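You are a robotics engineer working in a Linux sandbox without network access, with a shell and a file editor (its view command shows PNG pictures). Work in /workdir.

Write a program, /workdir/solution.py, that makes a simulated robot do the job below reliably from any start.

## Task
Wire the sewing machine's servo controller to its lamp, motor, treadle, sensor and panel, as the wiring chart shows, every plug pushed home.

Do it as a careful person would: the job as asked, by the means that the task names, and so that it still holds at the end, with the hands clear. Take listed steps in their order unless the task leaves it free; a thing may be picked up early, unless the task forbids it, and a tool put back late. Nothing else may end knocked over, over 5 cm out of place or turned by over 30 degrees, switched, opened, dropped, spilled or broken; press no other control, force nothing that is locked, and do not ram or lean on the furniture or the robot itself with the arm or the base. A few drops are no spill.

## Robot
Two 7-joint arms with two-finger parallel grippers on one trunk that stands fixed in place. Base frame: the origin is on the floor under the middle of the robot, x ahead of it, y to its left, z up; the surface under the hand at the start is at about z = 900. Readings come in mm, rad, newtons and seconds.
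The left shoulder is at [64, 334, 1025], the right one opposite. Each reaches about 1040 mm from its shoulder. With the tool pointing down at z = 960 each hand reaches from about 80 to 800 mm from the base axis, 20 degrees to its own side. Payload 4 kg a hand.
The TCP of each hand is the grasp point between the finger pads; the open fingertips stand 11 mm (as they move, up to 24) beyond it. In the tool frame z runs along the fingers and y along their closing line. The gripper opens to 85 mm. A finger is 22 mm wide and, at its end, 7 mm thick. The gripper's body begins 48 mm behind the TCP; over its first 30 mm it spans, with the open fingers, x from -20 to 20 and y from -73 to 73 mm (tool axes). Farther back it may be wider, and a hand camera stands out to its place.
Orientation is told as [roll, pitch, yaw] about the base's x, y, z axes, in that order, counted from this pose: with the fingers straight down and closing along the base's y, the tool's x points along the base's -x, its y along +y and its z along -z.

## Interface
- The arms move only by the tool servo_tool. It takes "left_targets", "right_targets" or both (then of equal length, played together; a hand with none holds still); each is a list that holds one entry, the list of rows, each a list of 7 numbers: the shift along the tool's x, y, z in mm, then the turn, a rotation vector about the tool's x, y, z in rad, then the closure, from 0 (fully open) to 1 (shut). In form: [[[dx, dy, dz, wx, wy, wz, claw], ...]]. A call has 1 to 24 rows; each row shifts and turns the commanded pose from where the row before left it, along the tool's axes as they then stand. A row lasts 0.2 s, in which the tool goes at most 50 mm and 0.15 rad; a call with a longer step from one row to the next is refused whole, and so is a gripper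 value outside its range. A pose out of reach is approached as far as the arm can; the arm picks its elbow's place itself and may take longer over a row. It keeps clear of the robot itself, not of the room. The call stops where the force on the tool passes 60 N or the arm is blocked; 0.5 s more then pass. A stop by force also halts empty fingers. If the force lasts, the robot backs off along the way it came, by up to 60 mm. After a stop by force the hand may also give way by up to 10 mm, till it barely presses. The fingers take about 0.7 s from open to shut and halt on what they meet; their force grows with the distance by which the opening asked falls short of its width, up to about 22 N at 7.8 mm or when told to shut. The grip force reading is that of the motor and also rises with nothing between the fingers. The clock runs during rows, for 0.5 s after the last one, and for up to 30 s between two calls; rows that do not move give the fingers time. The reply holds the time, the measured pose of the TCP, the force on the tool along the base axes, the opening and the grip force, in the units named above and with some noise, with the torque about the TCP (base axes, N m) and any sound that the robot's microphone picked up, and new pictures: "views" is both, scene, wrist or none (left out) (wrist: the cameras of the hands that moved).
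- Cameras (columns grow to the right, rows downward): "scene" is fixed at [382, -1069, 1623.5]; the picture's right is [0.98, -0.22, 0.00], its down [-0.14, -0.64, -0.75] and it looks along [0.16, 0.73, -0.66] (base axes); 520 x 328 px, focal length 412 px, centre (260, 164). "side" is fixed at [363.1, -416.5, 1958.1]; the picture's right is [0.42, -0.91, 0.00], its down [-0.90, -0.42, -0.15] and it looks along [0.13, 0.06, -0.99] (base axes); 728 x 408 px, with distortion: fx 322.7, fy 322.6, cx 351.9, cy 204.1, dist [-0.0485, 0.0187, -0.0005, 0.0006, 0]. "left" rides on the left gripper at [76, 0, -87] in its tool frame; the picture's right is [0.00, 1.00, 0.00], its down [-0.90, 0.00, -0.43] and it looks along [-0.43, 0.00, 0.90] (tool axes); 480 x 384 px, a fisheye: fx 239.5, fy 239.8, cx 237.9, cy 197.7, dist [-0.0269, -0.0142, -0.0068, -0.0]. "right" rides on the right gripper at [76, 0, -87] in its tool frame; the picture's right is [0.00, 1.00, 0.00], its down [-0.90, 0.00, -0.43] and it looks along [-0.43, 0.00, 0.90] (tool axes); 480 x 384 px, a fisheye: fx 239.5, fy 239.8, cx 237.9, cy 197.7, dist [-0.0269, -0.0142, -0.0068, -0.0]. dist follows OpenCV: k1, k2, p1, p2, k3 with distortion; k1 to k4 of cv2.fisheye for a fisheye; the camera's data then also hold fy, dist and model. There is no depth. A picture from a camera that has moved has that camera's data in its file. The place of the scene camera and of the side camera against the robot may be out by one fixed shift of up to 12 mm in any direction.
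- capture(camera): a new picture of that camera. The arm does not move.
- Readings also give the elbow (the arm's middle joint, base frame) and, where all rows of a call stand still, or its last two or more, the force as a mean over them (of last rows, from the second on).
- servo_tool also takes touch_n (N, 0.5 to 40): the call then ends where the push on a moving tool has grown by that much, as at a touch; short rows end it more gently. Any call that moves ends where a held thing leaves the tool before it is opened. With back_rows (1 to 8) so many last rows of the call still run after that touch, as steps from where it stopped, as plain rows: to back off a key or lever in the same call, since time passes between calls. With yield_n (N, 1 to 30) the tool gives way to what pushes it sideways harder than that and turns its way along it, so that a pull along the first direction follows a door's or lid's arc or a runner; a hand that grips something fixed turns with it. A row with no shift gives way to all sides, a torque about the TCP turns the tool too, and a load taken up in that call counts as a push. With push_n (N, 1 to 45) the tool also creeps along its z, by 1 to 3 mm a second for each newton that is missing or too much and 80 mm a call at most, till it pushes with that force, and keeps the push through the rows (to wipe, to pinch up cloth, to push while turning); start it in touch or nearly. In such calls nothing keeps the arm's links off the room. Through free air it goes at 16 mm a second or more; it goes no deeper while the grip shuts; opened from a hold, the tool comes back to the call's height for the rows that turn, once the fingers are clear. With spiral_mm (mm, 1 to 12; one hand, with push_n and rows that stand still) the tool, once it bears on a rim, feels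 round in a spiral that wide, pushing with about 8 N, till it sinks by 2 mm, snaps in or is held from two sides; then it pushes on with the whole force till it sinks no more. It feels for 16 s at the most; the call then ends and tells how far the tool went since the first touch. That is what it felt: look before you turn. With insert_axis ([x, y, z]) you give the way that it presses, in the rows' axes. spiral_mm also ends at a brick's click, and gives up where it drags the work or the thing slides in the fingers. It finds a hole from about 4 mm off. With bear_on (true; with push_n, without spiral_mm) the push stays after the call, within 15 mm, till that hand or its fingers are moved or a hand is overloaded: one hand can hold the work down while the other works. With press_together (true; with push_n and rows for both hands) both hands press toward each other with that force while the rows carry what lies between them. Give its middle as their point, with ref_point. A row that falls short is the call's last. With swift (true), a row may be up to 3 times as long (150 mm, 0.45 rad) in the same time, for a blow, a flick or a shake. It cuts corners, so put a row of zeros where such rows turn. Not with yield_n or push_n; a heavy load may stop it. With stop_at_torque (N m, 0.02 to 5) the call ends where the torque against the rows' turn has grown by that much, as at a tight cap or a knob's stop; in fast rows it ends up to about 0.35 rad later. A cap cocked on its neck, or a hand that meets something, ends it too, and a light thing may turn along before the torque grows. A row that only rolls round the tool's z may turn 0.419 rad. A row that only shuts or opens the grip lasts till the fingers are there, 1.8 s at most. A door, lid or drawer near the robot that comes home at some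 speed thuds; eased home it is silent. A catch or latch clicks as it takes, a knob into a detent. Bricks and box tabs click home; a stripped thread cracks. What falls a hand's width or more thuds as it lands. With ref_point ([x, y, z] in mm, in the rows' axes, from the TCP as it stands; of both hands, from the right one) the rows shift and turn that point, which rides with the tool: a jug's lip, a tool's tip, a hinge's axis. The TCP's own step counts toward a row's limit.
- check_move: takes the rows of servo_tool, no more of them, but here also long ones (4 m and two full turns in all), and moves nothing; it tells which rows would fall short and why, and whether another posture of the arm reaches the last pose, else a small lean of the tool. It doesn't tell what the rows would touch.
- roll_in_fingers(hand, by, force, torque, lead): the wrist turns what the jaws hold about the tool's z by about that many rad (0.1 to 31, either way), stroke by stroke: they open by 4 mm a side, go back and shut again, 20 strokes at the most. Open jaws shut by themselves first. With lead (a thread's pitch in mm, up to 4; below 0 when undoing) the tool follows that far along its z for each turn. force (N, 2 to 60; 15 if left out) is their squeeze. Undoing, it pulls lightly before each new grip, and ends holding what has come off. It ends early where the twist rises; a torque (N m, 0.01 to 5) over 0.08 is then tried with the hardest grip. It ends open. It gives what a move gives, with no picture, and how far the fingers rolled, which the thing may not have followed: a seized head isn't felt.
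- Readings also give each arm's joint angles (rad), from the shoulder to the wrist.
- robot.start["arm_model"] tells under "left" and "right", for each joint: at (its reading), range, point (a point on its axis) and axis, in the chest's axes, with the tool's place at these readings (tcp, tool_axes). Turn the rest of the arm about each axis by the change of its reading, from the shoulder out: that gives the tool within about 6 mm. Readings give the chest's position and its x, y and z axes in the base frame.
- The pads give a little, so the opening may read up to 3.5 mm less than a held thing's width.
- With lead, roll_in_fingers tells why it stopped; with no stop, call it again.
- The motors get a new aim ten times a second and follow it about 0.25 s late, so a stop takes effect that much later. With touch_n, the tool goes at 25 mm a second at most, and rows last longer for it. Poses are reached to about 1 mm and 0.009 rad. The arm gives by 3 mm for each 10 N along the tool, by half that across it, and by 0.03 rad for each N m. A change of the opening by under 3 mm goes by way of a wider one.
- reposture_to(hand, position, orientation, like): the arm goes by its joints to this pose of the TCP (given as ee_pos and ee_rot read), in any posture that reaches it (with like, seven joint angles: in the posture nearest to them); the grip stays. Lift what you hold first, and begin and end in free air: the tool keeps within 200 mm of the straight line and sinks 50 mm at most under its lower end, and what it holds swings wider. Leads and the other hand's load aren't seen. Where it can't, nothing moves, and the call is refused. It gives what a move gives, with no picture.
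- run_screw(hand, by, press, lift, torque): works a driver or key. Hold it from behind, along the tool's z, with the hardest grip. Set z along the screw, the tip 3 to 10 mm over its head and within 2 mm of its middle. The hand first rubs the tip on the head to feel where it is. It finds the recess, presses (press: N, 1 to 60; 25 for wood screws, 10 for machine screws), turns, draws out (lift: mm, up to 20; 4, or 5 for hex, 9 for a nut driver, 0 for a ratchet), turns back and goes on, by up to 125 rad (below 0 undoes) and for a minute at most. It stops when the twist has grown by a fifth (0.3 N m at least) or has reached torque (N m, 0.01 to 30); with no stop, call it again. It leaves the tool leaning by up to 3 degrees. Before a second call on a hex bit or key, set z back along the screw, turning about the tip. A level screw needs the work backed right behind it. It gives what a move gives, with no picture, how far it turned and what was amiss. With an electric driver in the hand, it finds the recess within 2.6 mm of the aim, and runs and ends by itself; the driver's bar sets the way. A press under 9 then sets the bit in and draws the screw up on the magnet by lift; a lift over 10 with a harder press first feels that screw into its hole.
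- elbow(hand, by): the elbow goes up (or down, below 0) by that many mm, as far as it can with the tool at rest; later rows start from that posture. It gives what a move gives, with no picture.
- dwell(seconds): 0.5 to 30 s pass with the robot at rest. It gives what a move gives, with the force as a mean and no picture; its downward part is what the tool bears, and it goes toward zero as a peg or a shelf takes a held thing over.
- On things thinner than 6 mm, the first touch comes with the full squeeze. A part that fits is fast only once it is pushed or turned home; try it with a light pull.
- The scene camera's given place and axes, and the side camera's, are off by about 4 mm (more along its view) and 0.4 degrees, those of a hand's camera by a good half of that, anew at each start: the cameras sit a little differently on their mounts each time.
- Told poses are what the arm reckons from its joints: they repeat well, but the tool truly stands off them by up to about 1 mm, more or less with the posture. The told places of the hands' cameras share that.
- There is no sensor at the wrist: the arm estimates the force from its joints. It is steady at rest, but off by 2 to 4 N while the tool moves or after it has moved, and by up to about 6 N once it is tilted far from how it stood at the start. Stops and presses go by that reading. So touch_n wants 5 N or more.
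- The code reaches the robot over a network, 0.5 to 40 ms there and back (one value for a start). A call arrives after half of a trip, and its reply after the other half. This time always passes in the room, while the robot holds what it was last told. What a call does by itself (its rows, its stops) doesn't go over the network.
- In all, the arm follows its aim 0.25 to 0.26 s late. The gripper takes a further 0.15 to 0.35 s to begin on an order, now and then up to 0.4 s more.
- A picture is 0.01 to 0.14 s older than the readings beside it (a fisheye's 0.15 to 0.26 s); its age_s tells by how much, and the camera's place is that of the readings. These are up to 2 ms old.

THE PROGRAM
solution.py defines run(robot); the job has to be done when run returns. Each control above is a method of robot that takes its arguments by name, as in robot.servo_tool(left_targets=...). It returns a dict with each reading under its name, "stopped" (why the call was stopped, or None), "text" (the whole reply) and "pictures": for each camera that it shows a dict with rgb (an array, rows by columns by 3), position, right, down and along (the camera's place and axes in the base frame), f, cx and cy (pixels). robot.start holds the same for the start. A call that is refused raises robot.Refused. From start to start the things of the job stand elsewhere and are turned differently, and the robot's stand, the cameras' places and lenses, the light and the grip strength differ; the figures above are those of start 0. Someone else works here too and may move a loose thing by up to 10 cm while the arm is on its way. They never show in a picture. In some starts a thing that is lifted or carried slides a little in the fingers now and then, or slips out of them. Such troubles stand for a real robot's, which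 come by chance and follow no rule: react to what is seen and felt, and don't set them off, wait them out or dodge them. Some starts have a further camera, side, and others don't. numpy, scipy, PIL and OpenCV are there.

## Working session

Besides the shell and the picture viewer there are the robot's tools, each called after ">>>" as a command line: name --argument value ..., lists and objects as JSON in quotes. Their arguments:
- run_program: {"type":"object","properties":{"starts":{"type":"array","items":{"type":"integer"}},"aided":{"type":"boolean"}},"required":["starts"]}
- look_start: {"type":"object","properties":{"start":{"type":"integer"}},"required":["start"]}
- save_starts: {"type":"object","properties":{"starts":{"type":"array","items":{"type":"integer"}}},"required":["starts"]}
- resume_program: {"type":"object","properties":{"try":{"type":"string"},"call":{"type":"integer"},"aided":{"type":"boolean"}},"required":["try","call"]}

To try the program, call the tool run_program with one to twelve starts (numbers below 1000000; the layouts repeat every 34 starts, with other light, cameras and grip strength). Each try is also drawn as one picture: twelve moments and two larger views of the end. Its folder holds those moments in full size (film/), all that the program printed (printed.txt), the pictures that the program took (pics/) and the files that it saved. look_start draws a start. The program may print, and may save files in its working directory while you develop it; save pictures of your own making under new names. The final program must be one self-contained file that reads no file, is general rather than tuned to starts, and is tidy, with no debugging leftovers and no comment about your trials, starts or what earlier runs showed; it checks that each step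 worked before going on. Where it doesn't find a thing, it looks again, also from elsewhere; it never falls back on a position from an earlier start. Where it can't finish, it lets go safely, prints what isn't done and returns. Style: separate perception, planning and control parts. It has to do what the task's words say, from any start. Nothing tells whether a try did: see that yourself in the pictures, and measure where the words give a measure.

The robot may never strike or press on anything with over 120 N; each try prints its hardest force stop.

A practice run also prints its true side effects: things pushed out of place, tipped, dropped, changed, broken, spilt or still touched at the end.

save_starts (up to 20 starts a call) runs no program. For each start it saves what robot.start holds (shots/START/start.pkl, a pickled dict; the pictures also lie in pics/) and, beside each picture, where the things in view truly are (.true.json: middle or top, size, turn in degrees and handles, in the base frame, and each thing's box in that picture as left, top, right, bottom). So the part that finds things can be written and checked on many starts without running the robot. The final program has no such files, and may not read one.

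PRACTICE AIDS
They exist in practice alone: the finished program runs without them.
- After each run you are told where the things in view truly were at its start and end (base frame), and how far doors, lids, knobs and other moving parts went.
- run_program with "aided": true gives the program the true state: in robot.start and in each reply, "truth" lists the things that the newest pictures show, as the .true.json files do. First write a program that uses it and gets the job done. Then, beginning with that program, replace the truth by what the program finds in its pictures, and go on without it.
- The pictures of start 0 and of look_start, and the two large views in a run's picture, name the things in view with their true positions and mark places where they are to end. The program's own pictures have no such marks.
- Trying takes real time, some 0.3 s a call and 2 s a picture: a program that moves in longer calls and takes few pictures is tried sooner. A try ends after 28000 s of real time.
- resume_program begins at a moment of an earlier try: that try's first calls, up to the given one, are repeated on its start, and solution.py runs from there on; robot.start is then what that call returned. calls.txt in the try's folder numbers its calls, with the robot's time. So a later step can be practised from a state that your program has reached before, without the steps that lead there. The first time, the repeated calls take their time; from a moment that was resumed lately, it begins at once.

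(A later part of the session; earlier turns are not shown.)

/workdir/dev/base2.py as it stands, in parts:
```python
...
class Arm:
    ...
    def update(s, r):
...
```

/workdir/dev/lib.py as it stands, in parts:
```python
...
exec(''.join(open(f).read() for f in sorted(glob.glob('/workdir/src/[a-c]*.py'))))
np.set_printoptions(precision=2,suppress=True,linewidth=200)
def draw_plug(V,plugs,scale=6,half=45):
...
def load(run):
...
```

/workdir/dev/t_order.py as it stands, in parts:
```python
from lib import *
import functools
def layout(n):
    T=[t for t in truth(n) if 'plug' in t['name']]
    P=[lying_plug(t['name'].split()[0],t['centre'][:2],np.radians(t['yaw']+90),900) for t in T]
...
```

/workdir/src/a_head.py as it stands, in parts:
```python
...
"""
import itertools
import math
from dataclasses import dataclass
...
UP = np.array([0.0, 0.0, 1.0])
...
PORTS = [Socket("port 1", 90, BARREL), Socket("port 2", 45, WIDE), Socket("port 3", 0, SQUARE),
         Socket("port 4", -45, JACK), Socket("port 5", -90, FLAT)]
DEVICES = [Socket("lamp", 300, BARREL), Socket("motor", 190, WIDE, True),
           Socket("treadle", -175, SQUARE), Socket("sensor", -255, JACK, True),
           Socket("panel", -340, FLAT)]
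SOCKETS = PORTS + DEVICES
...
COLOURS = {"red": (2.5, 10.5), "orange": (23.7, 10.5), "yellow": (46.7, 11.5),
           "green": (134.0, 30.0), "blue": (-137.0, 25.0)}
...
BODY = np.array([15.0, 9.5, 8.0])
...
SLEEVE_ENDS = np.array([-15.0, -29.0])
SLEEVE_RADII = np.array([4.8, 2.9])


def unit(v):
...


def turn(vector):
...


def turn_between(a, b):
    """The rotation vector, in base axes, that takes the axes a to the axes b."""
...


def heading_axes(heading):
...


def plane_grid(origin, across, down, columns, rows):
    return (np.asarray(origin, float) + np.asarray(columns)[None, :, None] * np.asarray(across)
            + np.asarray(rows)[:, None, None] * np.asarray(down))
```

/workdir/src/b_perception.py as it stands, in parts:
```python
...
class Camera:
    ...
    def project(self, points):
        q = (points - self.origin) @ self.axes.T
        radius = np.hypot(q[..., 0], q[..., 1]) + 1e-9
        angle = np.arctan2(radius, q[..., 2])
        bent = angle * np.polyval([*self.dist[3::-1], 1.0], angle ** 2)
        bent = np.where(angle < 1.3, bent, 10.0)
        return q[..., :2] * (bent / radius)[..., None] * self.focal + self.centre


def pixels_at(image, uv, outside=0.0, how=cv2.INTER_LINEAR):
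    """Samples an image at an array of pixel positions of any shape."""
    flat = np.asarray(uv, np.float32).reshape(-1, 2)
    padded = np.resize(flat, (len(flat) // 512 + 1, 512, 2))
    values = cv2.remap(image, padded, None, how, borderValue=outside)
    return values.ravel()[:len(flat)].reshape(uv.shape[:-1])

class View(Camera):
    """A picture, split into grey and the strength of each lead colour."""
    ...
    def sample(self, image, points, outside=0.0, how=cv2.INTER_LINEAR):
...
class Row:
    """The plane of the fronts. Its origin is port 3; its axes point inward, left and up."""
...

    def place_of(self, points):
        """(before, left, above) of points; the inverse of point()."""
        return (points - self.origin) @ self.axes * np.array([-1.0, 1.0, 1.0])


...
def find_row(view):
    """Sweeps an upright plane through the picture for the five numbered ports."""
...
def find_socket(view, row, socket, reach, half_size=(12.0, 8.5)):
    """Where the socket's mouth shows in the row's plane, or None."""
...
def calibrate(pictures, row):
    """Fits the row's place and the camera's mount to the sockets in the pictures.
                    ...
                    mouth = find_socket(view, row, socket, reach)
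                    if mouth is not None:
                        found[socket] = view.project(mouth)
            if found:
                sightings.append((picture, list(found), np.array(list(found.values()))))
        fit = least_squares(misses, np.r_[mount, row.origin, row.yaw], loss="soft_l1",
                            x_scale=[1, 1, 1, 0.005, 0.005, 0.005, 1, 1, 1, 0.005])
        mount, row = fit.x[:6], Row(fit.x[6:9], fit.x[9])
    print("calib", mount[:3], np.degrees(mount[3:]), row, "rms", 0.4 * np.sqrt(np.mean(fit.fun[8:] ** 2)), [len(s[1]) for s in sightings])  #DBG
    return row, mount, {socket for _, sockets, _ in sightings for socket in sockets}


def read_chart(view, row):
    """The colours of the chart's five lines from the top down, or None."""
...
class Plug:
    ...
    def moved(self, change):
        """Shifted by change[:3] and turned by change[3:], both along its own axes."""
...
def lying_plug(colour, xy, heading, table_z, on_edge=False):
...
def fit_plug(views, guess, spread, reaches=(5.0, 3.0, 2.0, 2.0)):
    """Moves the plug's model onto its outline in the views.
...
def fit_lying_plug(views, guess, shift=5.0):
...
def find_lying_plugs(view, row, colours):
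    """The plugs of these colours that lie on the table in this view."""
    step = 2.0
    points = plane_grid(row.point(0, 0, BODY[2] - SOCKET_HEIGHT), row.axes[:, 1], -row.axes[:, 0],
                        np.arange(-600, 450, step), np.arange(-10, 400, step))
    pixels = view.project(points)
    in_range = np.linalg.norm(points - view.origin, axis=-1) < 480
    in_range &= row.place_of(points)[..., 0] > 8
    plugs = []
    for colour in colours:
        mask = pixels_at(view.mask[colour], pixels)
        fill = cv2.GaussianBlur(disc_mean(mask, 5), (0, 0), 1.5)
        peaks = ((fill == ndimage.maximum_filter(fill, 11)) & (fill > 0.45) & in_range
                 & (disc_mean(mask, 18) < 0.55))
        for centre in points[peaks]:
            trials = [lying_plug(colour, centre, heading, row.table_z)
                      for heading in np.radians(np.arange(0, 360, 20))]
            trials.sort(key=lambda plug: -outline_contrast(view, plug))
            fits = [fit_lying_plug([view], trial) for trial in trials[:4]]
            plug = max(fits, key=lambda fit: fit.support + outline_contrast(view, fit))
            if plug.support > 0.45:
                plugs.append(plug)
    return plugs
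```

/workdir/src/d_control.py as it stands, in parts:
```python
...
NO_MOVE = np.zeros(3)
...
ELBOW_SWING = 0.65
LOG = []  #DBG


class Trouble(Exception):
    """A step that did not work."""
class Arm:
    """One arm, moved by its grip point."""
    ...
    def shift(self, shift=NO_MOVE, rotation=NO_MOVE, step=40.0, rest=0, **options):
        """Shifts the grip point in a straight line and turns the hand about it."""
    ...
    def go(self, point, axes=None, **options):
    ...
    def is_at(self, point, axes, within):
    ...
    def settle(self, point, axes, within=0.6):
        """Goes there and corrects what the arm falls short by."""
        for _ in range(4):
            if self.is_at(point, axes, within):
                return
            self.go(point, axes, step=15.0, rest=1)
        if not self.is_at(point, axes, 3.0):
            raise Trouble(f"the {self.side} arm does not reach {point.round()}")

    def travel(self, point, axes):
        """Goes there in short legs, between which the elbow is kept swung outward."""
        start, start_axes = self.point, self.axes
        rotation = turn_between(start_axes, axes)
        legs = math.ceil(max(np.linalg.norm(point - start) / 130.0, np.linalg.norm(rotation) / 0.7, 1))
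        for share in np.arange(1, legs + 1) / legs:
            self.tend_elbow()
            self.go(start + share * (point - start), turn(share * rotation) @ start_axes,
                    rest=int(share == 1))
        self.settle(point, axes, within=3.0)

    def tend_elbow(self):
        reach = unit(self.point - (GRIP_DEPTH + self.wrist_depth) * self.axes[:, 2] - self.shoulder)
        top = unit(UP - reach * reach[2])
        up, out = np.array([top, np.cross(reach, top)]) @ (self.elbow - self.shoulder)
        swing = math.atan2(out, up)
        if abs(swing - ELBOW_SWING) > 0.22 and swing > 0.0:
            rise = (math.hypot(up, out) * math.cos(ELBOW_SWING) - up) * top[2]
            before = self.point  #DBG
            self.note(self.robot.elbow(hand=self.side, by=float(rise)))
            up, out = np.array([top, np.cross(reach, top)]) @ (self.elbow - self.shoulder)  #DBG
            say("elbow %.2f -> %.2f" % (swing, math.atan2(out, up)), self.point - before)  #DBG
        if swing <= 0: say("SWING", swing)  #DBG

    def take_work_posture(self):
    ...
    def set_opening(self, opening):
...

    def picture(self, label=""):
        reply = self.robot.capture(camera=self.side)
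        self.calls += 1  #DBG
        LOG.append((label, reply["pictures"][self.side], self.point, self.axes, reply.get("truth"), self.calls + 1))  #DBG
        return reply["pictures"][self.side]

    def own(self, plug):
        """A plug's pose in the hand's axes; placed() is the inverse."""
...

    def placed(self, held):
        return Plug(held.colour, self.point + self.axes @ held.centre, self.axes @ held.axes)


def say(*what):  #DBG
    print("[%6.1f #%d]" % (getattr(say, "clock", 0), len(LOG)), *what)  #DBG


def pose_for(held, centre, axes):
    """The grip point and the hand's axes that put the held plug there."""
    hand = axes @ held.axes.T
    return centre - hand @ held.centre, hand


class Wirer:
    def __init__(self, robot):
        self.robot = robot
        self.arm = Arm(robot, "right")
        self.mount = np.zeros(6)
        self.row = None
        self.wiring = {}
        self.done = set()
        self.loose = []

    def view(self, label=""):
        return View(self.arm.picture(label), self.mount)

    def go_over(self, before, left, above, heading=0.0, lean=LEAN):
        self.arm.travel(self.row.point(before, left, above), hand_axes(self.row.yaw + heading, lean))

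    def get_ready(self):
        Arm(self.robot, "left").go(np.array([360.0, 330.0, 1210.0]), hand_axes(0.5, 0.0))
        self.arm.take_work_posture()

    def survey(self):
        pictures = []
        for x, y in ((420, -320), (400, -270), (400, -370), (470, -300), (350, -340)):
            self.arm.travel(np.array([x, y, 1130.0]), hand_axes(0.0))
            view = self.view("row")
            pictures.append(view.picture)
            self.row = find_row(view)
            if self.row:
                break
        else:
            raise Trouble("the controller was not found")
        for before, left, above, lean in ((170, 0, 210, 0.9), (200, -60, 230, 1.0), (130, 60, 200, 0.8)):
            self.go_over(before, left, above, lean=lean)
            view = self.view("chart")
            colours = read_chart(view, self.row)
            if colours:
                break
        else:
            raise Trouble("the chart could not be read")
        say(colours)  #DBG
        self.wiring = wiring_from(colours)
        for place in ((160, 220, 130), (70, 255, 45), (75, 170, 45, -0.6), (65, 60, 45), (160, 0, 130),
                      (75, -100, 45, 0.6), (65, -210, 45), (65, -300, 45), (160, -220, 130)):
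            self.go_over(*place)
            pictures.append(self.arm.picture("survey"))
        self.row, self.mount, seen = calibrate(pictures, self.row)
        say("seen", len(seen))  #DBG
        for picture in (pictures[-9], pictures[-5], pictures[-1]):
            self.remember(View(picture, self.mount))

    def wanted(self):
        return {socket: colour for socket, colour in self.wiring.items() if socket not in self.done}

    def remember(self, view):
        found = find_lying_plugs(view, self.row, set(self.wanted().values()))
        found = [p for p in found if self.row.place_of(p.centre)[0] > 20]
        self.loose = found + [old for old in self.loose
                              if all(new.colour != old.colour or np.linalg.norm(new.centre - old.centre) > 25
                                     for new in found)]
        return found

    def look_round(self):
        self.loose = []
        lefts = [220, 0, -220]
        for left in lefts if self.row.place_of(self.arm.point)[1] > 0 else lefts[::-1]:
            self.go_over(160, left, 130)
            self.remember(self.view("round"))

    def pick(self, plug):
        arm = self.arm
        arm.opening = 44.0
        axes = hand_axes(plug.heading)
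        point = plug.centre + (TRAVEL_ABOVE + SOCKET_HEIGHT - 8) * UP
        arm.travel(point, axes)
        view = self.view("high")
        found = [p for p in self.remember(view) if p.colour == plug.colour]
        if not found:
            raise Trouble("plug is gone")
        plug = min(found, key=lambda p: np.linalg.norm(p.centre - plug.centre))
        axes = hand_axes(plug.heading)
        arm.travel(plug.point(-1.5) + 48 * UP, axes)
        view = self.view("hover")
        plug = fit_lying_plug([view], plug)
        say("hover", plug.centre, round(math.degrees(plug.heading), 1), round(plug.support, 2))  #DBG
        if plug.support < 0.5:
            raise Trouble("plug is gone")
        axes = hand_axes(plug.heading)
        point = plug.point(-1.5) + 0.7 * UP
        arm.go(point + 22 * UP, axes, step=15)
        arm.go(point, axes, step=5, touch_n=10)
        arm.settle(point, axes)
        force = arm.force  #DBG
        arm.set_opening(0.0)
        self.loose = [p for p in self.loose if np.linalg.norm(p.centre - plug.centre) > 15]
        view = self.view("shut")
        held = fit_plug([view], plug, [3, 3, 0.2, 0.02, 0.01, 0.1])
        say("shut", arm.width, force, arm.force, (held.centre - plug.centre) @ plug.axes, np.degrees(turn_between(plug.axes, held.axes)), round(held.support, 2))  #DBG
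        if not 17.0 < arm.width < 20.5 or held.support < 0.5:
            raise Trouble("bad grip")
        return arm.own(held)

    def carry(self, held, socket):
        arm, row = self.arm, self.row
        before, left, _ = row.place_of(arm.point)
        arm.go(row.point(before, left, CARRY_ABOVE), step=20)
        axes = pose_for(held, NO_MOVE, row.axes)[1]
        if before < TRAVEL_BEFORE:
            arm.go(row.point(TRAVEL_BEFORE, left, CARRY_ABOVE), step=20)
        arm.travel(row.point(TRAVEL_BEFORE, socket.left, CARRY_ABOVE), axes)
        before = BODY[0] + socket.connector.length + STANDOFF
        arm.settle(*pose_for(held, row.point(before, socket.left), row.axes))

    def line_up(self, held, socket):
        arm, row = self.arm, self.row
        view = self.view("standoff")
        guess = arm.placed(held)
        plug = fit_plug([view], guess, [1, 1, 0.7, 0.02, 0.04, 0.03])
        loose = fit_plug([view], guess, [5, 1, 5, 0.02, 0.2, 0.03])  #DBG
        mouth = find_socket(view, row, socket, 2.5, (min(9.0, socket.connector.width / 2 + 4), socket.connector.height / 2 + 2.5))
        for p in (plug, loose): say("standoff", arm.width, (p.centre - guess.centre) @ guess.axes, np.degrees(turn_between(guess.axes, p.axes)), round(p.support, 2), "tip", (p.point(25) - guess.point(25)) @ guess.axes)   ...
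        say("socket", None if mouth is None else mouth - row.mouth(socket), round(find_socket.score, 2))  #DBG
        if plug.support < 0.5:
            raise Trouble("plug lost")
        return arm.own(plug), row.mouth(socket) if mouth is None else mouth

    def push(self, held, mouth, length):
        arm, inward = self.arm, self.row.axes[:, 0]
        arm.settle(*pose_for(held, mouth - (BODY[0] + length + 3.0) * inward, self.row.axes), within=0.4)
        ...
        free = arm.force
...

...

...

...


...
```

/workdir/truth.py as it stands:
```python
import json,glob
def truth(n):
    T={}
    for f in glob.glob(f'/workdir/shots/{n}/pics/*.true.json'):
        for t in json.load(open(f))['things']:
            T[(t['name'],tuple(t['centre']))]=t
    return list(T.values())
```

View /workdir/v/a.png

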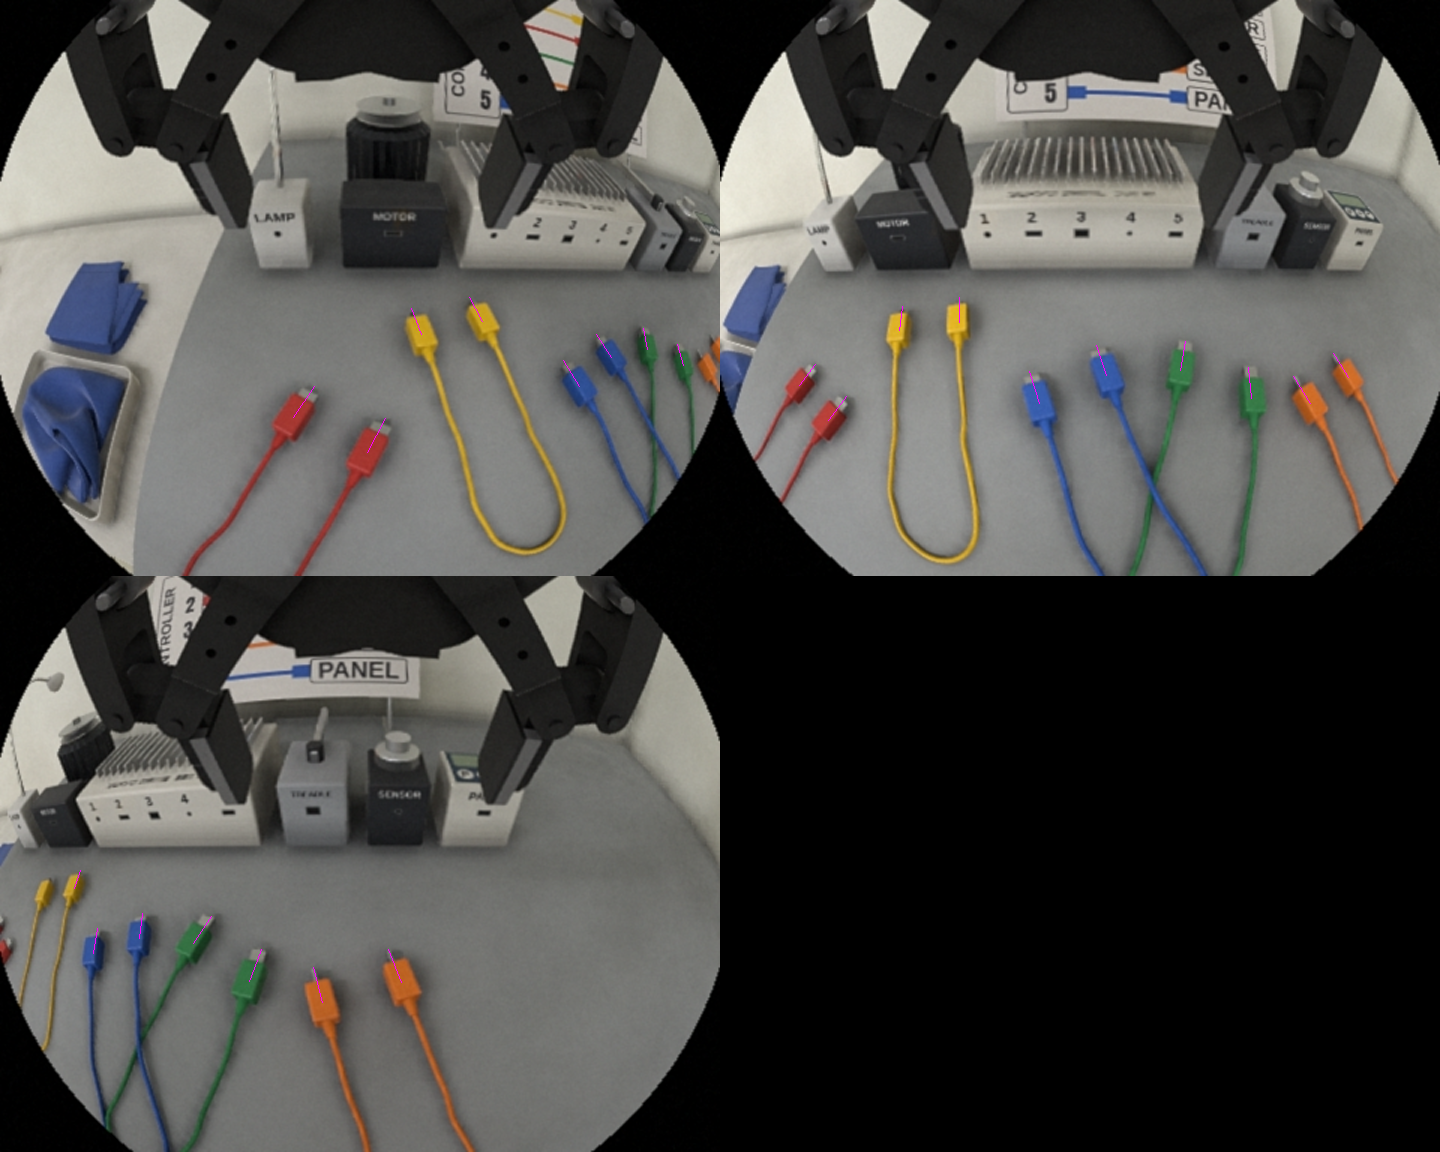

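```bash
cd /workdir; python - <<'EOF'
s=open('src/a_head.py').read()
s=s.replace("import itertools\n","import functools\nimport itertools\n")
s=s.replace("SLEEVE_RADII = np.array([4.8, 2.9])\n","SLEEVE_RADII = np.array([4.8, 2.9])\nCABLE_LENGTH = 400.0\n")
s=s.replace('''def plane_grid(''','''def box_grid(*ranges):
    """All the points whose three coordinates come from these ranges."""
    return np.stack(np.meshgrid(*ranges, indexing="ij"), -1).reshape(-1, 3).astype(float)


def plane_grid(''')
open('src/a_head.py','w').write(s)

s=open('src/b_perception.py').read()
s=s.replace('''        return q[..., :2] * (bent / radius)[..., None] * self.focal + self.centre
''','''        return q[..., :2] * (bent / radius)[..., None] * self.focal + self.centre

    def shows(self, pixels, margin=0.0):
        """Which pixels lie in the part of the picture that the fingers never cover."""
        off = (pixels - self.centre) / self.focal
        return ((np.linalg.norm(off, axis=-1) < 0.98 - margin) & (off[..., 1] < 0.08 - margin)
                & (pixels[..., 1] > 1 + margin * self.focal[1]))
''')
s=s.replace('''    in_range = np.linalg.norm(points - view.origin, axis=-1) < 480
    in_range &= row.place_of(points)[..., 0] > 8
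''','''    distance = np.linalg.norm(points - view.origin, axis=-1)
    in_range = (distance < 450) & (row.place_of(points)[..., 0] > 8) & view.shows(pixels, 18 / distance)
''')
s=s.replace('''    def place_of(self, points):''','''    def seated(self, socket, colour=""):
        """A plug that is home in the socket."""
        return Plug(colour, self.point(BODY[0], socket.left), self.axes)

    def place_of(self, points):''')
s+='''

def fit_held_plug(view, guess):
    """The plug between the fingers, which may have slid or swung from where it was."""
    snug = [1.5, 1.0, 1.2, 0.02, 0.05, 0.03]
    plug = fit_plug([view], guess, snug)
    if plug.support > 0.8 and np.linalg.norm(plug.point(25) - guess.point(25)) < 1.5:
        return plug
    fits = [fit_plug([view], guess.moved(np.array([along, 0, up, 0, pitch, 0])), [6, 1, 6, 0.02, 0.3, 0.03])
            for along, up, pitch in itertools.product((0, -7, 7), (0, -6), (0, -0.35, 0.35))]
    best = max(fits, key=lambda fit: fit.support)
    return best if best.support > plug.support + 0.03 else plug


def other_colour_share(view, plug):
    """How much of the plug's top is covered by other leads."""
    top = plug.centre + box_grid(np.arange(-7, 14), np.arange(-7, 8), [BODY[2]]) @ plug.axes.T
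    others = sum(view.mask[colour] for colour in COLOURS if colour != plug.colour)
    return float(np.mean((view.sample(others, top) > 0.6) & (view.sample(view.mask[plug.colour], top) < 0.4)))


def silhouette(view, plug):
    """A mask of the plug's body and sleeve, a little larger than they are."""
    mask = np.zeros(view.grey.shape, np.uint8)
    body = box_grid(*[(-half, half) for half in BODY + 1.2])
    sleeve = np.concatenate([box_grid([end], (-r, r), (-r, r)) for end, r in zip(SLEEVE_ENDS, SLEEVE_RADII + 1)])
    for part in (body, sleeve):
        pixels = view.project(plug.centre + part @ plug.axes.T).round().astype(np.int32)
        cv2.fillConvexPoly(mask, cv2.convexHull(pixels), 1)
    return mask


def find_cables(views, plug, table_z):
    """Points round a lying plug where the views agree on a lead, leaving out the plug and its tail."""
    local = box_grid(np.arange(-110, 70, 2), np.arange(-60, 61, 2), np.arange(2, 58, 2))
    points = np.array([*plug.centre[:2], table_z]) + local @ heading_axes(plug.heading).T
    along, side, height = local.T
    is_tail = (along < -15) & (np.abs(side) < np.maximum(-0.5 * along - 6, 7)) & (height < 20)
    sightings = {colour: np.zeros(len(points), int) for colour in COLOURS}
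    possible = np.ones(len(points), bool)
    for view in views:
        pixels = view.project(points)
        telling = view.shows(pixels)
        on_plug = pixels_at(silhouette(view, plug), pixels) > 0
        possible &= ~telling | on_plug | (pixels_at(view.coloured, pixels) > 0.5)
        for colour in COLOURS:
            seen = telling & (pixels_at(view.mask[colour], pixels) > 0.5)
            sightings[colour] += seen & ~(on_plug | is_tail) if colour == plug.colour else seen
    return points[possible & (np.max(list(sightings.values()), axis=0) >= 2)]
'''
open('src/b_perception.py','w').write(s)
EOF
cat > src/c_planning.py <<'EOF'


# ======================================================================================
# Planning
# ======================================================================================

GRIP_DEPTH = 21.0               # from the TCP to the grip point, near the ends of the shut fingers
LEAN = math.radians(20)         # fingers toward the fronts, so that the wrist stays clear of them
POINTING_DOWN = np.diag([-1.0, 1.0, -1.0])
NARROW_OPENING = 27.0
FINGER_HALF_WIDTH, FINGER_THICKNESS = 11.0, 7.0
# The room that the hand takes, as least and greatest x, y, z from the grip point.
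HAND_BOXES = np.array([[[-12, -25, -38], [12, 25, 4]], [[-20, -46, -65], [20, 46, -38]],
                       [[-22, -68, -110], [22, 68, -65]], [[-62, -45, -170], [45, 45, -103]],
                       [[50, -28, -140], [100, 28, -85]]])

# Heights of the grip point over the table.
GRIP_HEIGHT = 8.7
HIGH_GRIP_HEIGHT = 11.5         # the fingertips pass over a cable that lies flat
SWEEP_HEIGHT = 24.0             # they pass over a plug
CARRY_HEIGHT = 68.0             # a held plug passes over the seated ones
TRAVEL_HEIGHT = 112.0

TRAVEL_BEFORE = 70.0            # from the fronts, when moving along them
STANDOFF = 15.0                 # from a plug's tip to its socket, where the two are lined up


def hand_axes(heading, lean=LEAN):
    return heading_axes(heading) @ turn([0.0, -lean, 0.0]) @ POINTING_DOWN


def pose_for(held, centre, axes):
    """The grip point and the hand's axes that give the held plug this centre and these axes."""
    hand = axes @ held.axes.T
    return centre - hand @ held.centre, hand


def wiring_from(colours):
    """The colour that each socket takes, from the colours of the chart's lines."""
    return {socket: colour for colour, *ends in zip(colours, PORTS, DEVICES) for socket in ends}


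# ---------------------------------------------------------------- the order of the jobs

def cable_course(a, b):
    """Roughly how a cable runs between two plugs, seen from above."""
    t = np.linspace(0, 1, 40)[:, None]
    weights = np.hstack([(1 - t) ** 3, 3 * (1 - t) ** 2 * t, 3 * (1 - t) * t ** 2, t ** 3])
    tail = SLEEVE_ENDS[1]
    for reach in np.arange(20, CABLE_LENGTH, 10):
        course = weights @ [a.point(tail), a.point(tail - reach), b.point(tail - reach), b.point(tail)]
        if np.linalg.norm(np.diff(course, axis=0), axis=1).sum() > CABLE_LENGTH:
            break
    return course[:, :2]


def nearness(course, plug):
    """1 for a cable that runs over the plug, falling to 0 for one that is well clear of it."""
    distance = min(np.linalg.norm(course - plug.point(along)[:2], axis=1).min() for along in (-8, 15))
    return 1 / (1 + (distance / 28) ** 4)


def pair_up(plugs, sockets, row):
    """The plugs of one lead with its sockets, so that its two ends do not cross."""
    plugs = sorted(plugs, key=lambda plug: row.place_of(plug.centre)[1])
    pairings = [list(zip(plugs, chosen)) for chosen in itertools.combinations(
        sorted(sockets, key=lambda socket: socket.left), len(plugs))]
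    return min(pairings, key=lambda pairs: sum(np.linalg.norm(p.centre - row.mouth(s)) for p, s in pairs))


def next_job(plugs, wiring, done, row, reluctance):
    """The first (plug, socket) of the order in which cables cover the fewest waiting plugs."""
    jobs = [job for colour in COLOURS for job in pair_up(
        [plug for plug in plugs if plug.colour == colour],
        [socket for socket in wiring if wiring[socket] == colour and socket not in done], row)]
    leads = {colour: frozenset(k for k, (plug, _) in enumerate(jobs) if plug.colour == colour)
             for colour in COLOURS}

    @functools.cache
    def cover(colour, waiting):
        seated = [s for s in done if wiring[s] == colour] + [jobs[k][1] for k in leads[colour] - waiting]
        ends = [row.seated(socket) for socket in seated] + [jobs[k][0] for k in waiting]
        if not seated or len(ends) < 2:
            return np.zeros(len(jobs))
        course = cable_course(*ends)
        return np.array([nearness(course[:20] if plug.colour == colour else course, plug) for plug, _ in jobs])

    def costs(waiting):
        covered = sum(cover(colour, waiting & leads[colour]) for colour in COLOURS)
        for k in waiting:
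            plug, socket = jobs[k]
            drags_twin = len(waiting & leads[plug.colour]) == 2
            drag = drags_twin * np.linalg.norm(plug.centre - row.mouth(socket)) / 500
            yield covered[k] + drag + least_cost(waiting - {k}), k

    @functools.cache
    def least_cost(waiting):
        return min(costs(waiting))[0] if waiting else 0.0

    ranked = [(cost + reluctance(*jobs[k]), k) for cost, k in costs(frozenset(range(len(jobs))))]
    return jobs[min(ranked)[1]] if ranked else None


# ---------------------------------------------------------------- grasps

def fixed_things(row, done):
    """Points on the devices and on the seated plugs."""
    lefts = np.arange(-380, 335, 8)
    parts = [box_grid([3], lefts, np.arange(-47, 46, 7)), box_grid(np.arange(-60, 0, 10), lefts, [50]),
             box_grid([-20], lefts, np.arange(50, 250, 10))]
    parts += [box_grid([10, 20, 30], socket.left + np.array([-10, 0, 10]), [-8, 8]) for socket in done]
    parts += [box_grid([37, 44], [socket.left], [-3, 3]) for socket in done]
    return row.origin + (np.concatenate(parts) * [-1, 1, 1]) @ row.axes.T


def hand_fits(point, axes, things):
    local = ((things - point) @ axes)[:, None]
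    return not ((local > HAND_BOXES[:, 0]) & (local < HAND_BOXES[:, 1])).all(-1).any()


def finger_gap(cables, point, axes, opening):
    """How near the cables come to the fingers, or between them, as these come down lengthwise."""
    x, y, _ = np.abs((cables - point) @ axes).T
    gaps = np.maximum(x - FINGER_HALF_WIDTH, y - opening / 2 - FINGER_THICKNESS)
    return np.sort(np.append(gaps, [20.0] * 3))[2]


@dataclass
class Grasp:
    """The fingers come down at the first point of the path and shut at its last."""
    axes: np.ndarray
    path: list
    sweeps: bool = False    # they come down shut, push a cable off sideways and open over the plug
    retreat: float = 0.0    # how far the plug is then drawn back from under a cable
    merit: float = 0.0


def plan_grasps(plug, cables, things, table_z):
    """The ways of taking a lying plug by its body without a cable between the fingers, best first."""
    forward, left, _ = heading_axes(plug.heading).T
    axes = hand_axes(plug.heading)
    foot = np.array([*plug.point(-1.5)[:2], table_z])
    lift = max(0.0, plug.centre[2] - table_z - BODY[2])
    raised = cables[cables[:, 2] > table_z + 11]
    high = foot + (HIGH_GRIP_HEIGHT + lift) * UP
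    is_bare = finger_gap(cables, high, axes, NARROW_OPENING) > 1.0
    grip = foot + (GRIP_HEIGHT + lift) * UP if is_bare else high
    over = foot + (SWEEP_HEIGHT + lift) * UP

    grasps = [Grasp(axes, [grip], merit=1.0)]
    grasps += [Grasp(axes, [high + d * forward, high, grip], merit=-0.04 * max(-d, 2.5 * d))
               for d in range(-72, 43, 6) if d]
    grasps += [Grasp(axes, [over + d * left, over, grip], True, merit=-1.5 - 0.04 * abs(d))
               for d in range(-40, 41, 4)]
    along, side = np.array([forward, left]) @ (raised - plug.centre).T
    usable = []
    for grasp in grasps:
        entry = grasp.path[0]
        gap = finger_gap(raised, entry, axes, 0.0 if grasp.sweeps else NARROW_OPENING)
        if gap > 0.5 and all(hand_fits(point, axes, things) for point in grasp.path):
            ahead = along[(np.abs(side) < 12) & (along > (entry - plug.centre) @ forward) & (along < 33)]
            grasp.retreat = 36.0 - ahead.min() if len(ahead) > 2 else 0.0
            grasp.merit += min(gap, 6.0)
            usable.append(grasp)
    return sorted(usable, key=lambda grasp: -grasp.merit)


def free_spot(near, plugs, wiring, done, row):
    """A place on the table near this point where a plug can be taken up again with ease."""
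    before, left, _ = row.place_of(near)
    courses = [plug.point(np.arange(-60, 30, 10)[:, None])[:, :2] for plug in plugs]
    courses += [row.seated(socket).point(np.arange(-110, 0, 10)[:, None])[:, :2] for socket in done]
    for colour in COLOURS:
        ends = [row.seated(socket) for socket in done if wiring[socket] == colour]
        if len(ends) == 2:
            courses.append(cable_course(*ends))
    spots = [lying_plug("", row.point(b, l), row.yaw, row.table_z)
             for b in np.arange(85, 200, 15) for l in np.clip(left + np.arange(-75, 76, 15), -380, 290)]
    return min(spots, key=lambda spot: sum(nearness(course, spot) for course in courses)
               + np.linalg.norm((spot.centre - near)[:2]) / 300)
EOF
python - <<'EOF'
s=open('/workdir/src/d_control.py').read()
i=s.index("def pose_for(")
s=s[:i]+'''class Wirer:
    """The steps of the job, and what is known of the bench."""

    def __init__(self, robot):
        self.robot = robot
        self.arm = Arm(robot, "right")
        self.mount = np.zeros(6)
        self.row = None
        self.wiring = {}
        self.done = set()
        self.loose = []
        self.failures = {socket: 0 for socket in SOCKETS}
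        self.held = None

    # ------------------------------------------------------------ looking

    def view(self, label=""):
        if self.row: STATES[self.arm.calls + 1] = self.state()  #DBG
        return View(self.arm.picture(label), self.mount)

    def state(self):  #DBG
        return dict(row=(self.row.origin.tolist(), float(self.row.yaw)), mount=self.mount.tolist(), done=[s.name for s in self.done])  #DBG

    def at_height(self, point, height):
        return np.array([point[0], point[1], self.row.table_z + height])

    def go_over(self, before, left, height, heading=0.0, lean=LEAN):
        self.arm.travel(self.at_height(self.row.point(before, left), height),
                        hand_axes(self.row.yaw + heading, lean))

    def get_ready(self):
        Arm(self.robot, "left").go(np.array([360.0, 330.0, 1210.0]), hand_axes(0.5, 0.0))
        self.arm.take_work_posture()

    def find_devices(self):
        for x, y in ((420, -320), (400, -270), (400, -370), (470, -300), (350, -340)):
            self.arm.travel(np.array([x, y, 1130.0]), hand_axes(0.0))
            self.row = find_row(self.view("row"))
            if self.row:
                return
        raise Trouble("the controller was not found")

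    def read_wiring(self):
        for before, left, height, lean in ((170, 0, 260, 0.9), (200, -60, 280, 1.0), (130, 60, 250, 0.8)):
            self.go_over(before, left, height, lean=lean)
            colours = read_chart(self.view("chart"), self.row)
            if colours:
                self.wiring = wiring_from(colours)
                return
        raise Trouble("the chart could not be read")

    def survey(self):
        pictures = []
        for place in ((160, 220, 175), (70, 255, 92), (75, 170, 92, -0.6), (65, 60, 92), (160, 0, 175),
                      (75, -100, 92, 0.6), (65, -210, 92), (65, -300, 92), (160, -220, 175)):
            self.go_over(*place)
            pictures.append(self.arm.picture("survey"))
        self.row, self.mount, seen = calibrate(pictures, self.row)
        say("seen", len(seen))  #DBG
        for picture in pictures[::4]:
            self.remember(View(picture, self.mount))

    def wanted(self):
        """The colours of the sockets that are still empty."""
        return [colour for socket, colour in self.wiring.items() if socket not in self.done]

    def remember(self, view):
        """Brings the list of loose plugs up to date, and returns those in the view."""
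        found = find_lying_plugs(view, self.row, set(self.wanted()))
        found.sort(key=lambda plug: -plug.support)
        old = sorted(self.loose, key=lambda plug: bool(view.shows(view.project(plug.centre), 0.1)))
        self.loose = []
        for plug in found + old:
            twins = [other for other in self.loose if other.colour == plug.colour]
            if (len(twins) < self.wanted().count(plug.colour)
                    and all(np.linalg.norm(twin.centre - plug.centre) > 17 for twin in twins)):
                self.loose.append(plug)
        return found

    def look_round(self):
        self.loose = []
        lefts = [220, 0, -220]
        for left in lefts if self.row.place_of(self.arm.point)[1] > 0 else lefts[::-1]:
            self.go_over(160, left, 175)
            self.remember(self.view("round"))

    def look_closely(self, plug):
        """Looks at a lying plug from both sides and from behind; returns it and the cables round it."""
        views = []
        side = math.copysign(45.0, (self.arm.point - plug.centre) @ self.row.axes[:, 1])
        for offset in (side, -side):
            before, left, _ = self.row.place_of(plug.centre)
            self.go_over(max(before, 45.0), left + offset, TRAVEL_HEIGHT)
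            views.append(self.view("side"))
            found = [other for other in self.remember(views[-1]) if other.colour == plug.colour]
            plug = min(found, key=lambda other: np.linalg.norm(other.centre - plug.centre), default=plug)
        axes = hand_axes(plug.heading)
        hover = self.above(plug.point(-1.5), axes)
        if not hand_fits(hover, axes, fixed_things(self.row, self.done)):
            raise Trouble(f"there is no room for the hand over the {plug.colour} plug")
        self.arm.travel(self.at_height(hover, CARRY_HEIGHT + 15), axes)
        views.append(self.view("hover"))
        plug = fit_lying_plug(views, plug)
        plug = fit_plug(views, plug, [2, 2, 1, 0.1, 0.1, 0.1], reaches=(2.5, 2.0))
        latest = fit_plug(views[-1:], plug, [1, 1, 0.2, 0.01, 0.01, 0.03], reaches=(2.0,))
        say("hover", self.row.place_of(plug.centre), np.degrees(Rotation.from_matrix(plug.axes).as_euler("xyz")), round(plug.support, 2), round(latest.support, 2), latest.centre - plug.centre)  #DBG
        if latest.support < 0.4:
            raise Trouble(f"the {plug.colour} plug is not where it was")
        return plug, find_cables(views, plug, self.row.table_z)

    # ------------------------------------------------------------ taking and putting down

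    def above(self, point, axes):
        """The point at the carrying height from which the fingers point at this one."""
        return point + axes[:, 2] * (self.row.table_z + CARRY_HEIGHT - point[2]) / axes[2, 2]

    def take(self, plug, grasp):
        arm = self.arm
        entry, *rest = grasp.path
        arm.opening = 0.0 if grasp.sweeps else NARROW_OPENING
        arm.go(self.above(entry, grasp.axes), grasp.axes, step=20, rest=3 * grasp.sweeps)
        arm.go(entry - 14 * grasp.axes[:, 2], grasp.axes, step=12)
        arm.go(entry, grasp.axes, step=4, touch_n=GENTLE)
        for point in rest:
            if not arm.is_at(point, grasp.axes, 1.0):
                arm.go(point, grasp.axes, step=5, touch_n=GENTLE)
            if arm.opening < NARROW_OPENING:
                arm.set_opening(NARROW_OPENING)
        if rest: self.view("down")  #DBG
        arm.set_opening(0.0)
        say("shut", arm.width, arm.force, arm.point - grasp.path[-1])  #DBG
        self.loose = [other for other in self.loose if np.linalg.norm(other.centre - plug.centre) > 15]
        if not 17.0 < arm.width < 20.5:
            raise Trouble(f"the fingers did not shut on the {plug.colour} plug alone")
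        self.held = arm.squared(arm.own(plug))
        if grasp.retreat:
            arm.go(arm.point - grasp.retreat * plug.axes[:, 0] + 1.5 * UP, step=5, touch_n=GENTLE)
        arm.go(self.at_height(arm.point, CARRY_HEIGHT), step=5, touch_n=GENTLE)
        self.check_grip(self.view("lifted"))

    def check_grip(self, view):
        """Measures anew how the plug sits in the fingers."""
        guess = self.arm.placed(self.held)
        plug = fit_held_plug(view, guess)
        share = other_colour_share(view, plug)
        say("grip", self.arm.width, (plug.centre - guess.centre) @ guess.axes, np.degrees(turn_between(guess.axes, plug.axes) @ guess.axes), round(plug.support, 2), "other", round(share, 2))  #DBG
        if self.arm.width < 14.0 or plug.support < 0.4:
            raise Trouble(f"the {plug.colour} plug has slipped")
        self.held = self.arm.own(plug)
        if share > 0.08:
            raise Trouble(f"another cable lies on the {plug.colour} plug")

    def put_down(self):
        arm = self.arm
        spot = free_spot(arm.point, self.loose, self.wiring, self.done, self.row)
        point, axes = pose_for(self.held, spot.centre + 1.5 * UP, spot.axes)
        point[2] = max(point[2], self.row.table_z + GRIP_HEIGHT + 1.0)
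        arm.go(self.at_height(point, max(CARRY_HEIGHT, arm.point[2] - self.row.table_z)), axes,
               step=5, touch_n=GENTLE)
        arm.go(point, axes, step=5, touch_n=GENTLE)

    def let_go(self):
        """Puts down what the hand holds, opens it and raises it."""
        arm = self.arm
        if self.held and arm.width > 14.0:
            try:
                self.back_off()
                self.put_down()
            except Trouble as trouble:
                print(trouble)
        self.held = None
        arm.set_opening(max(NARROW_OPENING, arm.width + 6))
        arm.shift((self.row.table_z + TRAVEL_HEIGHT - arm.point[2]) / arm.axes[2, 2] * arm.axes[:, 2], step=12)

    def back_off(self):
        before, left, above = self.row.place_of(self.arm.point)
        if before < TRAVEL_BEFORE - 20:
            self.arm.go(self.row.point(TRAVEL_BEFORE - 20, left, above), step=5)

    # ------------------------------------------------------------ plugging in

    def carry_to(self, socket):
        arm, row = self.arm, self.row
        axes = pose_for(self.held, NO_MOVE, row.axes)[1]
        before, left, _ = row.place_of(arm.point)
        if before < TRAVEL_BEFORE - 10:
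            arm.go(self.at_height(row.point(TRAVEL_BEFORE, left), CARRY_HEIGHT), step=5, touch_n=GENTLE)
        arm.travel(self.at_height(row.point(TRAVEL_BEFORE, socket.left), CARRY_HEIGHT), axes, touch_n=GENTLE)

    def line_up(self, socket):
        """Holds the plug before the socket; returns the socket's mouth as the same picture shows it."""
        arm, row, connector = self.arm, self.row, socket.connector
        centre = row.point(BODY[0] + connector.length + STANDOFF, socket.left)
        arm.go(*pose_for(self.held, centre, row.axes), step=8, rest=1)
        view = self.view("standoff")
        self.check_grip(view)
        mouth = find_socket(view, row, socket, 2.5,
                            (min(9.0, connector.width / 2 + 4), connector.height / 2 + 2.5))
        say("socket", None if mouth is None else mouth - row.mouth(socket), round(find_socket.score, 2))  #DBG
        return row.mouth(socket) if mouth is None else mouth

    def push_home(self, mouth, length):
        """Pushes the held plug in until it snaps and bears; tells whether it did."""
        arm, inward = self.arm, self.row.axes[:, 0]
        arm.settle(*pose_for(self.held, mouth - (BODY[0] + length + 3.0) * inward, self.row.axes))
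        say("ready", arm.placed(self.held).point(BODY[0] + length) - mouth)  #DBG
        unloaded = arm.force
        snapped = False
        trace = []  #DBG
        for stride in [7.5, length - 3.0] + [2.5] * 7:
            felt = arm.force - unloaded
            sideways = felt - inward * (felt @ inward)
            arm.shift(stride * inward + 0.1 * sideways * (np.linalg.norm(sideways) > 3), step=2.5)
            snapped |= "snap" in arm.text
            push = (unloaded - arm.force) @ inward
            gap = (mouth - arm.placed(self.held).point(BODY[0])) @ inward
            trace.append("%.1f/%.0f%s" % (gap, push, "*" * ("snap" in arm.text)))  #DBG
            if arm.stopped or push > (15 if snapped else 9 if gap > length - 1.5 else 26):
                break
        say("push", " ".join(trace), arm.force - unloaded, arm.placed(self.held).point(BODY[0]) - mouth)  #DBG
        arm.shift(-push / ARM_STIFFNESS * inward, step=4)
        return snapped

    def plug_in(self, socket):
        arm, row = self.arm, self.row
        for left, up in AIM_OFFSETS:
            mouth = self.line_up(socket) + row.axes @ [0.0, left, up]
            if self.push_home(mouth, socket.connector.length):
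                break
            arm.shift(-(socket.connector.length + 5) * row.axes[:, 0], step=4)
        else:
            raise Trouble(f"the {self.held.colour} plug does not go into {socket.name}")
        self.held = None
        self.done.add(socket)
        arm.set_opening(NARROW_OPENING)
        arm.go(arm.point - 65 * arm.axes[:, 2], step=15)

    def wire(self, plug, socket):
        say("JOB", plug.colour, socket.name, self.row.place_of(plug.centre)[:2], round(math.degrees(plug.heading)))  #DBG
        plug, cables = self.look_closely(plug)
        grasps = plan_grasps(plug, cables, fixed_things(self.row, self.done), self.row.table_z)
        if not grasps:
            raise Trouble(f"the {plug.colour} plug is covered")
        g = grasps[0]; say("grasp", len(cables), len(grasps), "entry", (g.path[0] - plug.centre) @ plug.axes, "h", round(g.path[-1][2] - self.row.table_z, 1), "sweeps" * g.sweeps, "retreat", round(g.retreat), "merit", round(g.merit, 1))  #DBG
        self.take(plug, grasps[0])
        self.carry_to(socket)
        self.plug_in(socket)

    def inspect(self):
        """Looks at the seated plugs, and strikes off those that are not home."""
        for left in (245, 60, -50, -215, -320):
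            self.go_over(80, left, TRAVEL_HEIGHT)
            view = self.view("inspect")
            for socket in list(self.done):
                if abs(socket.left - left) < 62:
                    home = self.row.seated(socket, self.wiring[socket])
                    plug = fit_plug([view], home, [4, 1.5, 0.4, 0.02, 0.02, 0.05])
                    say("seat", socket.name, (plug.centre - home.centre) @ home.axes, round(plug.support, 2))  #DBG
                    if plug.support < 0.3:
                        self.done.remove(socket)

    def reluctance(self, plug, socket):
        if NAIVE: return 10 * ["red", "yellow", "green", "orange", "blue"].index(plug.colour) + 15 * self.failures[socket]  #DBG
        return 1.0 * self.failures[socket] + np.linalg.norm(plug.centre - self.arm.point) / 3000

    def work(self):
        if RESUME:  #DBG
            self.row = Row(np.array(RESUME["row"][0]), RESUME["row"][1]); self.mount = np.array(RESUME["mount"])  #DBG
            self.done = {s for s in SOCKETS if s.name in RESUME["done"]}; self.wiring = wiring_from(["yellow", "red", "green", "orange", "blue"])  #DBG
            self.arm.opening = self.arm.width; self.let_go(); self.look_round()  #DBG
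            return self.loop()  #DBG
        self.get_ready()
        self.find_devices()
        self.read_wiring()
        self.survey()
        self.loop()

    def loop(self):
        troubles = 0
        while troubles < 4:
            if not self.wanted():
                self.inspect()
                if not self.wanted():
                    break
            job = next_job(self.loose, self.wiring, self.done, self.row, self.reluctance)
            try:
                if not job:
                    raise Trouble("no loose plug is in sight")
                self.wire(*job)
            except Trouble as trouble:
                say("TROUBLE", trouble)  #DBG
                troubles += 1
                if job:
                    self.failures[job[1]] += 1
                self.let_go()
                self.look_round()
        print("open:", self.wanted(), "troubles", troubles)


def run(robot):
    np.set_printoptions(precision=1, suppress=True, linewidth=200)  #DBG
    if "arm_model" not in robot.start: robot.start.update(START)  #DBG
    wirer = Wirer(robot)
    try:
        wirer.work()
    finally:
        pickle.dump(dict(log=LOG, states=STATES, row=wirer.row and (wirer.row.origin, wirer.row.yaw), mount=wirer.mount, start={k: robot.start[k] for k in ("arm_model", "chest position")}), open("log.pkl", "wb"))  #DBG
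        open("say.txt", "w").write("\\n".join(SAID) + "\\n")  #DBG
        print(*[line for line in SAID if "TROUBLE" in line or ">>" in line][:12], sep="\\n")  #DBG
'''
s=s.replace('''def say(*what):  #DBG
    print("[%6.1f #%d]" % (getattr(say, "clock", 0), len(LOG)), *what)  #DBG''','''def say(*what):  #DBG
    SAID.append("[%5.0f #%d] " % (getattr(say, "clock", 0), len(LOG)) + " ".join(map(str, what)))  #DBG''')
s=s.replace('''LOG = []  #DBG
''','''GENTLE = 8.0                # the push at which a move among the leads stops
ARM_STIFFNESS = 2.3         # N for each mm, toward the fronts
AIM_OFFSETS = [(0.0, 0.0), (0.0, 1.5), (0.0, -1.5), (1.3, 0.0), (-1.3, 0.0)]
LOG, SAID, STATES = [], [], {}  #DBG
NAIVE, RESUME, START = False, None, None  #DBG
''')
s=s.replace('''    def travel(self, point, axes):''','''    def travel(self, point, axes, **options):''')
s=s.replace('''                    rest=int(share == 1))
        self.settle(point, axes, within=3.0)''','''                    rest=int(share == 1), **options)
        self.settle(point, axes, within=4.0)''')
s=s.replace("if not self.is_at(point, axes, 3.0):","if not self.is_at(point, axes, 4.0):")
s=s.replace('''            before = self.point  #DBG
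''','').replace('''            up, out = np.array([top, np.cross(reach, top)]) @ (self.elbow - self.shoulder)  #DBG
            say("elbow %.2f -> %.2f" % (swing, math.atan2(out, up)), self.point - before)  #DBG
''','').replace("abs(swing - ELBOW_SWING) > 0.22","abs(swing - ELBOW_SWING) > 0.28").replace('if swing <= 0: say("SWING"','if swing <= 0.15: say("SWING"')
s=s.replace('''    def placed(self, held):''','''    @staticmethod
    def squared(held):
        """The held plug once the pads have centred it and turned it flat against them."""
        forward = unit(held.axes[:, 0] * [1, 0, 1])
        left = np.array([0.0, 1.0, 0.0])
        return Plug(held.colour, held.centre * [1, 0, 1], np.array([forward, left, np.cross(forward, left)]).T)

    def placed(self, held):''')
open('/workdir/src/d_control.py','w').write(s)
s=open('/workdir/src/b_perception.py').read()
s=s.replace('    print("calib"','    say("calib"')
open('/workdir/src/b_perception.py','w').write(s)
EOF
cat > build.py <<'EOF'
import sys, glob, re, pickle
import numpy as np
text = ''.join(open(f).read() for f in sorted(glob.glob('/workdir/src/[a-z]_*.py')))
args = dict(a.split('=') for a in sys.argv[1:] if '=' in a)
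if 'final' in sys.argv:
    text = ''.join(l for l in text.splitlines(True) if not l.rstrip().endswith('#DBG'))
    text = text.replace(', label=""', '').replace('picture(label)', 'picture()')
    text = re.sub(r'\.(view|picture)\("\w+"\)', r'.\1()', text)
    text = re.sub(r'\n{4,}', '\n\n\n', text)
    text = re.sub(r'\n\n\n(?=    )', '\n\n', text)
else:
    resume = start = None
    if 'run' in args:
        D = pickle.load(open(glob.glob(f"/workdir/runs/{args['run']}*/log.pkl")[0], 'rb'))
        call = int(args['call'])
        resume = D['states'][min(D['states'], key=lambda k: abs(k - call))]
        start = D['start']
    text = text.replace('NAIVE, RESUME, START = False, None, None', f"NAIVE, RESUME, START = {'naive' in sys.argv}, {resume!r}, {start!r}")
compile(text, 'solution.py', 'exec')
open('/workdir/solution.py', 'w').write(text)
print(len(text.splitlines()), 'lines')
EOF
sed -i 's/^np.set_printoptions/say=print\nnp.set_printoptions/' dev/lib.py
cat > dev/t1.py <<'EOF'
from lib import *
L,row,mount=load('010')
W=wiring_from(['yellow','red','green','orange','blue'])
P=find_lying_plugs(View(L[6][1],mount),row,COLOURS); print(len(P))
t=time.time(); j=next_job(P,W,set(),row,lambda p,s:0); print(j[0].colour,j[1].name,time.time()-t)
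Vs=[View(L[k][1],mount) for k in (25,26,27)]
p=find_lying_plugs(Vs[1],row,['yellow'])[0]
t=time.time();c=find_cables(Vs,p,row.table_z); print(len(c),time.time()-t)
done={PORTS[0],PORTS[1],DEVICES[1]}
t=time.time();G=plan_grasps(p,c,fixed_things(row,done),row.table_z); print(time.time()-t)
for g in G[:5]: print((g.path[0]-p.centre)@p.axes,g.sweeps,g.retreat,g.merit)
l=(c-p.centre)@p.axes
for a in range(-60,61,20):
    m=np.abs(l[:,0]-a)<1.1
    if m.any(): print(a,l[m].min(0),l[m].max(0))
print(row.place_of(free_spot(p.centre,P,W,done,row).centre))
for k,l in enumerate(L):
    if l[0]=='standoff':
        V=View(l[1],mount); c=max(COLOURS,key=lambda c:V.sample(V.mask[c],l[2][None])[0])
        g=Plug(c,l[2]+[1.5,0,-.7],row.axes); t=time.time(); f=fit_held_plug(V,g); print(c,f.centre-g.centre,np.degrees(turn_between(g.axes,f.axes)),round(f.support,2),other_colour_share(V,f),round(time.time()-t,2))
EOF
export PYTHONPATH=/workdir/dev:$PYTHONPATH; python dev/t1.py; python build.py naive
```

```text
10
green port 3 0.07910990715026855
2855 0.10406994819641113
0.03809332847595215
[-1.49 -3.96 16.02] True 31.99999999999998 4.34
[-1.49 -7.96 16.03] True 31.99999999999998 4.18
[ -1.49 -11.96  16.04] True 31.99999999999998 4.02
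[ -1.49 -15.96  16.05] True 31.99999999999998 3.86
[ -1.49 -19.96  16.06] True 31.99999999999998 3.7
-60 [-60.    -1.9    6.01] [-59.98  16.02  44.05]
-40 [-39.99  10.06  12.  ] [-39.99  16.04  30.01]
-20 [-19.99  10.06  17.99] [-19.98  14.06  34.  ]
0 [-0.   12.07 -6.03] [ 0.02 17.99 37.99]
20 [20.    8.11 -6.04] [20.02 18.05 47.99]
40 [40.01  0.11 27.96] [40.02 16.06 47.99]
60 [60.01 -7.91 23.95] [60.02 14.09 40.  ]
[ 85.   244.58 -39.3 ]
red [-0.08 -0.05 -0.54] [ 0.12 -1.02 -1.14] 0.98 0.0 0.01
red [-0.69  0.   -0.32] [ 0.09 -0.53 -0.8 ] 0.97 0.0 0.01
yellow [-0.17 -0.16 -0.55] [-0.26 -0.7   0.92] 0.98 0.0 0.01
yellow [ 0.73 -0.03 -0.19] [-0.53  0.89 -0.55] 0.91 0.006349206349206349 0.01
green [0.48 0.23 0.07] [-0.13  0.17  1.19] 0.89 0.0 0.01
green [-0.97  0.06 -0.99] [-0.33 -0.17  0.91] 0.91 0.0 0.01
orange [0.47 0.16 0.33] [ 0.19 -0.19 -0.48] 0.98 0.0 0.01
orange [ 0.49  0.11 -0.19] [ 0.2  -0.36  0.34] 0.94 0.0 0.01
blue [ 0.37  0.36 -0.51] [ 0.02 -0.55  0.38] 0.92 0.0 0.01
blue [ 0.13  0.19 -0.95] [ 0.28  3.03 -1.94] 0.97 0.0 0.19
1160 lines
```

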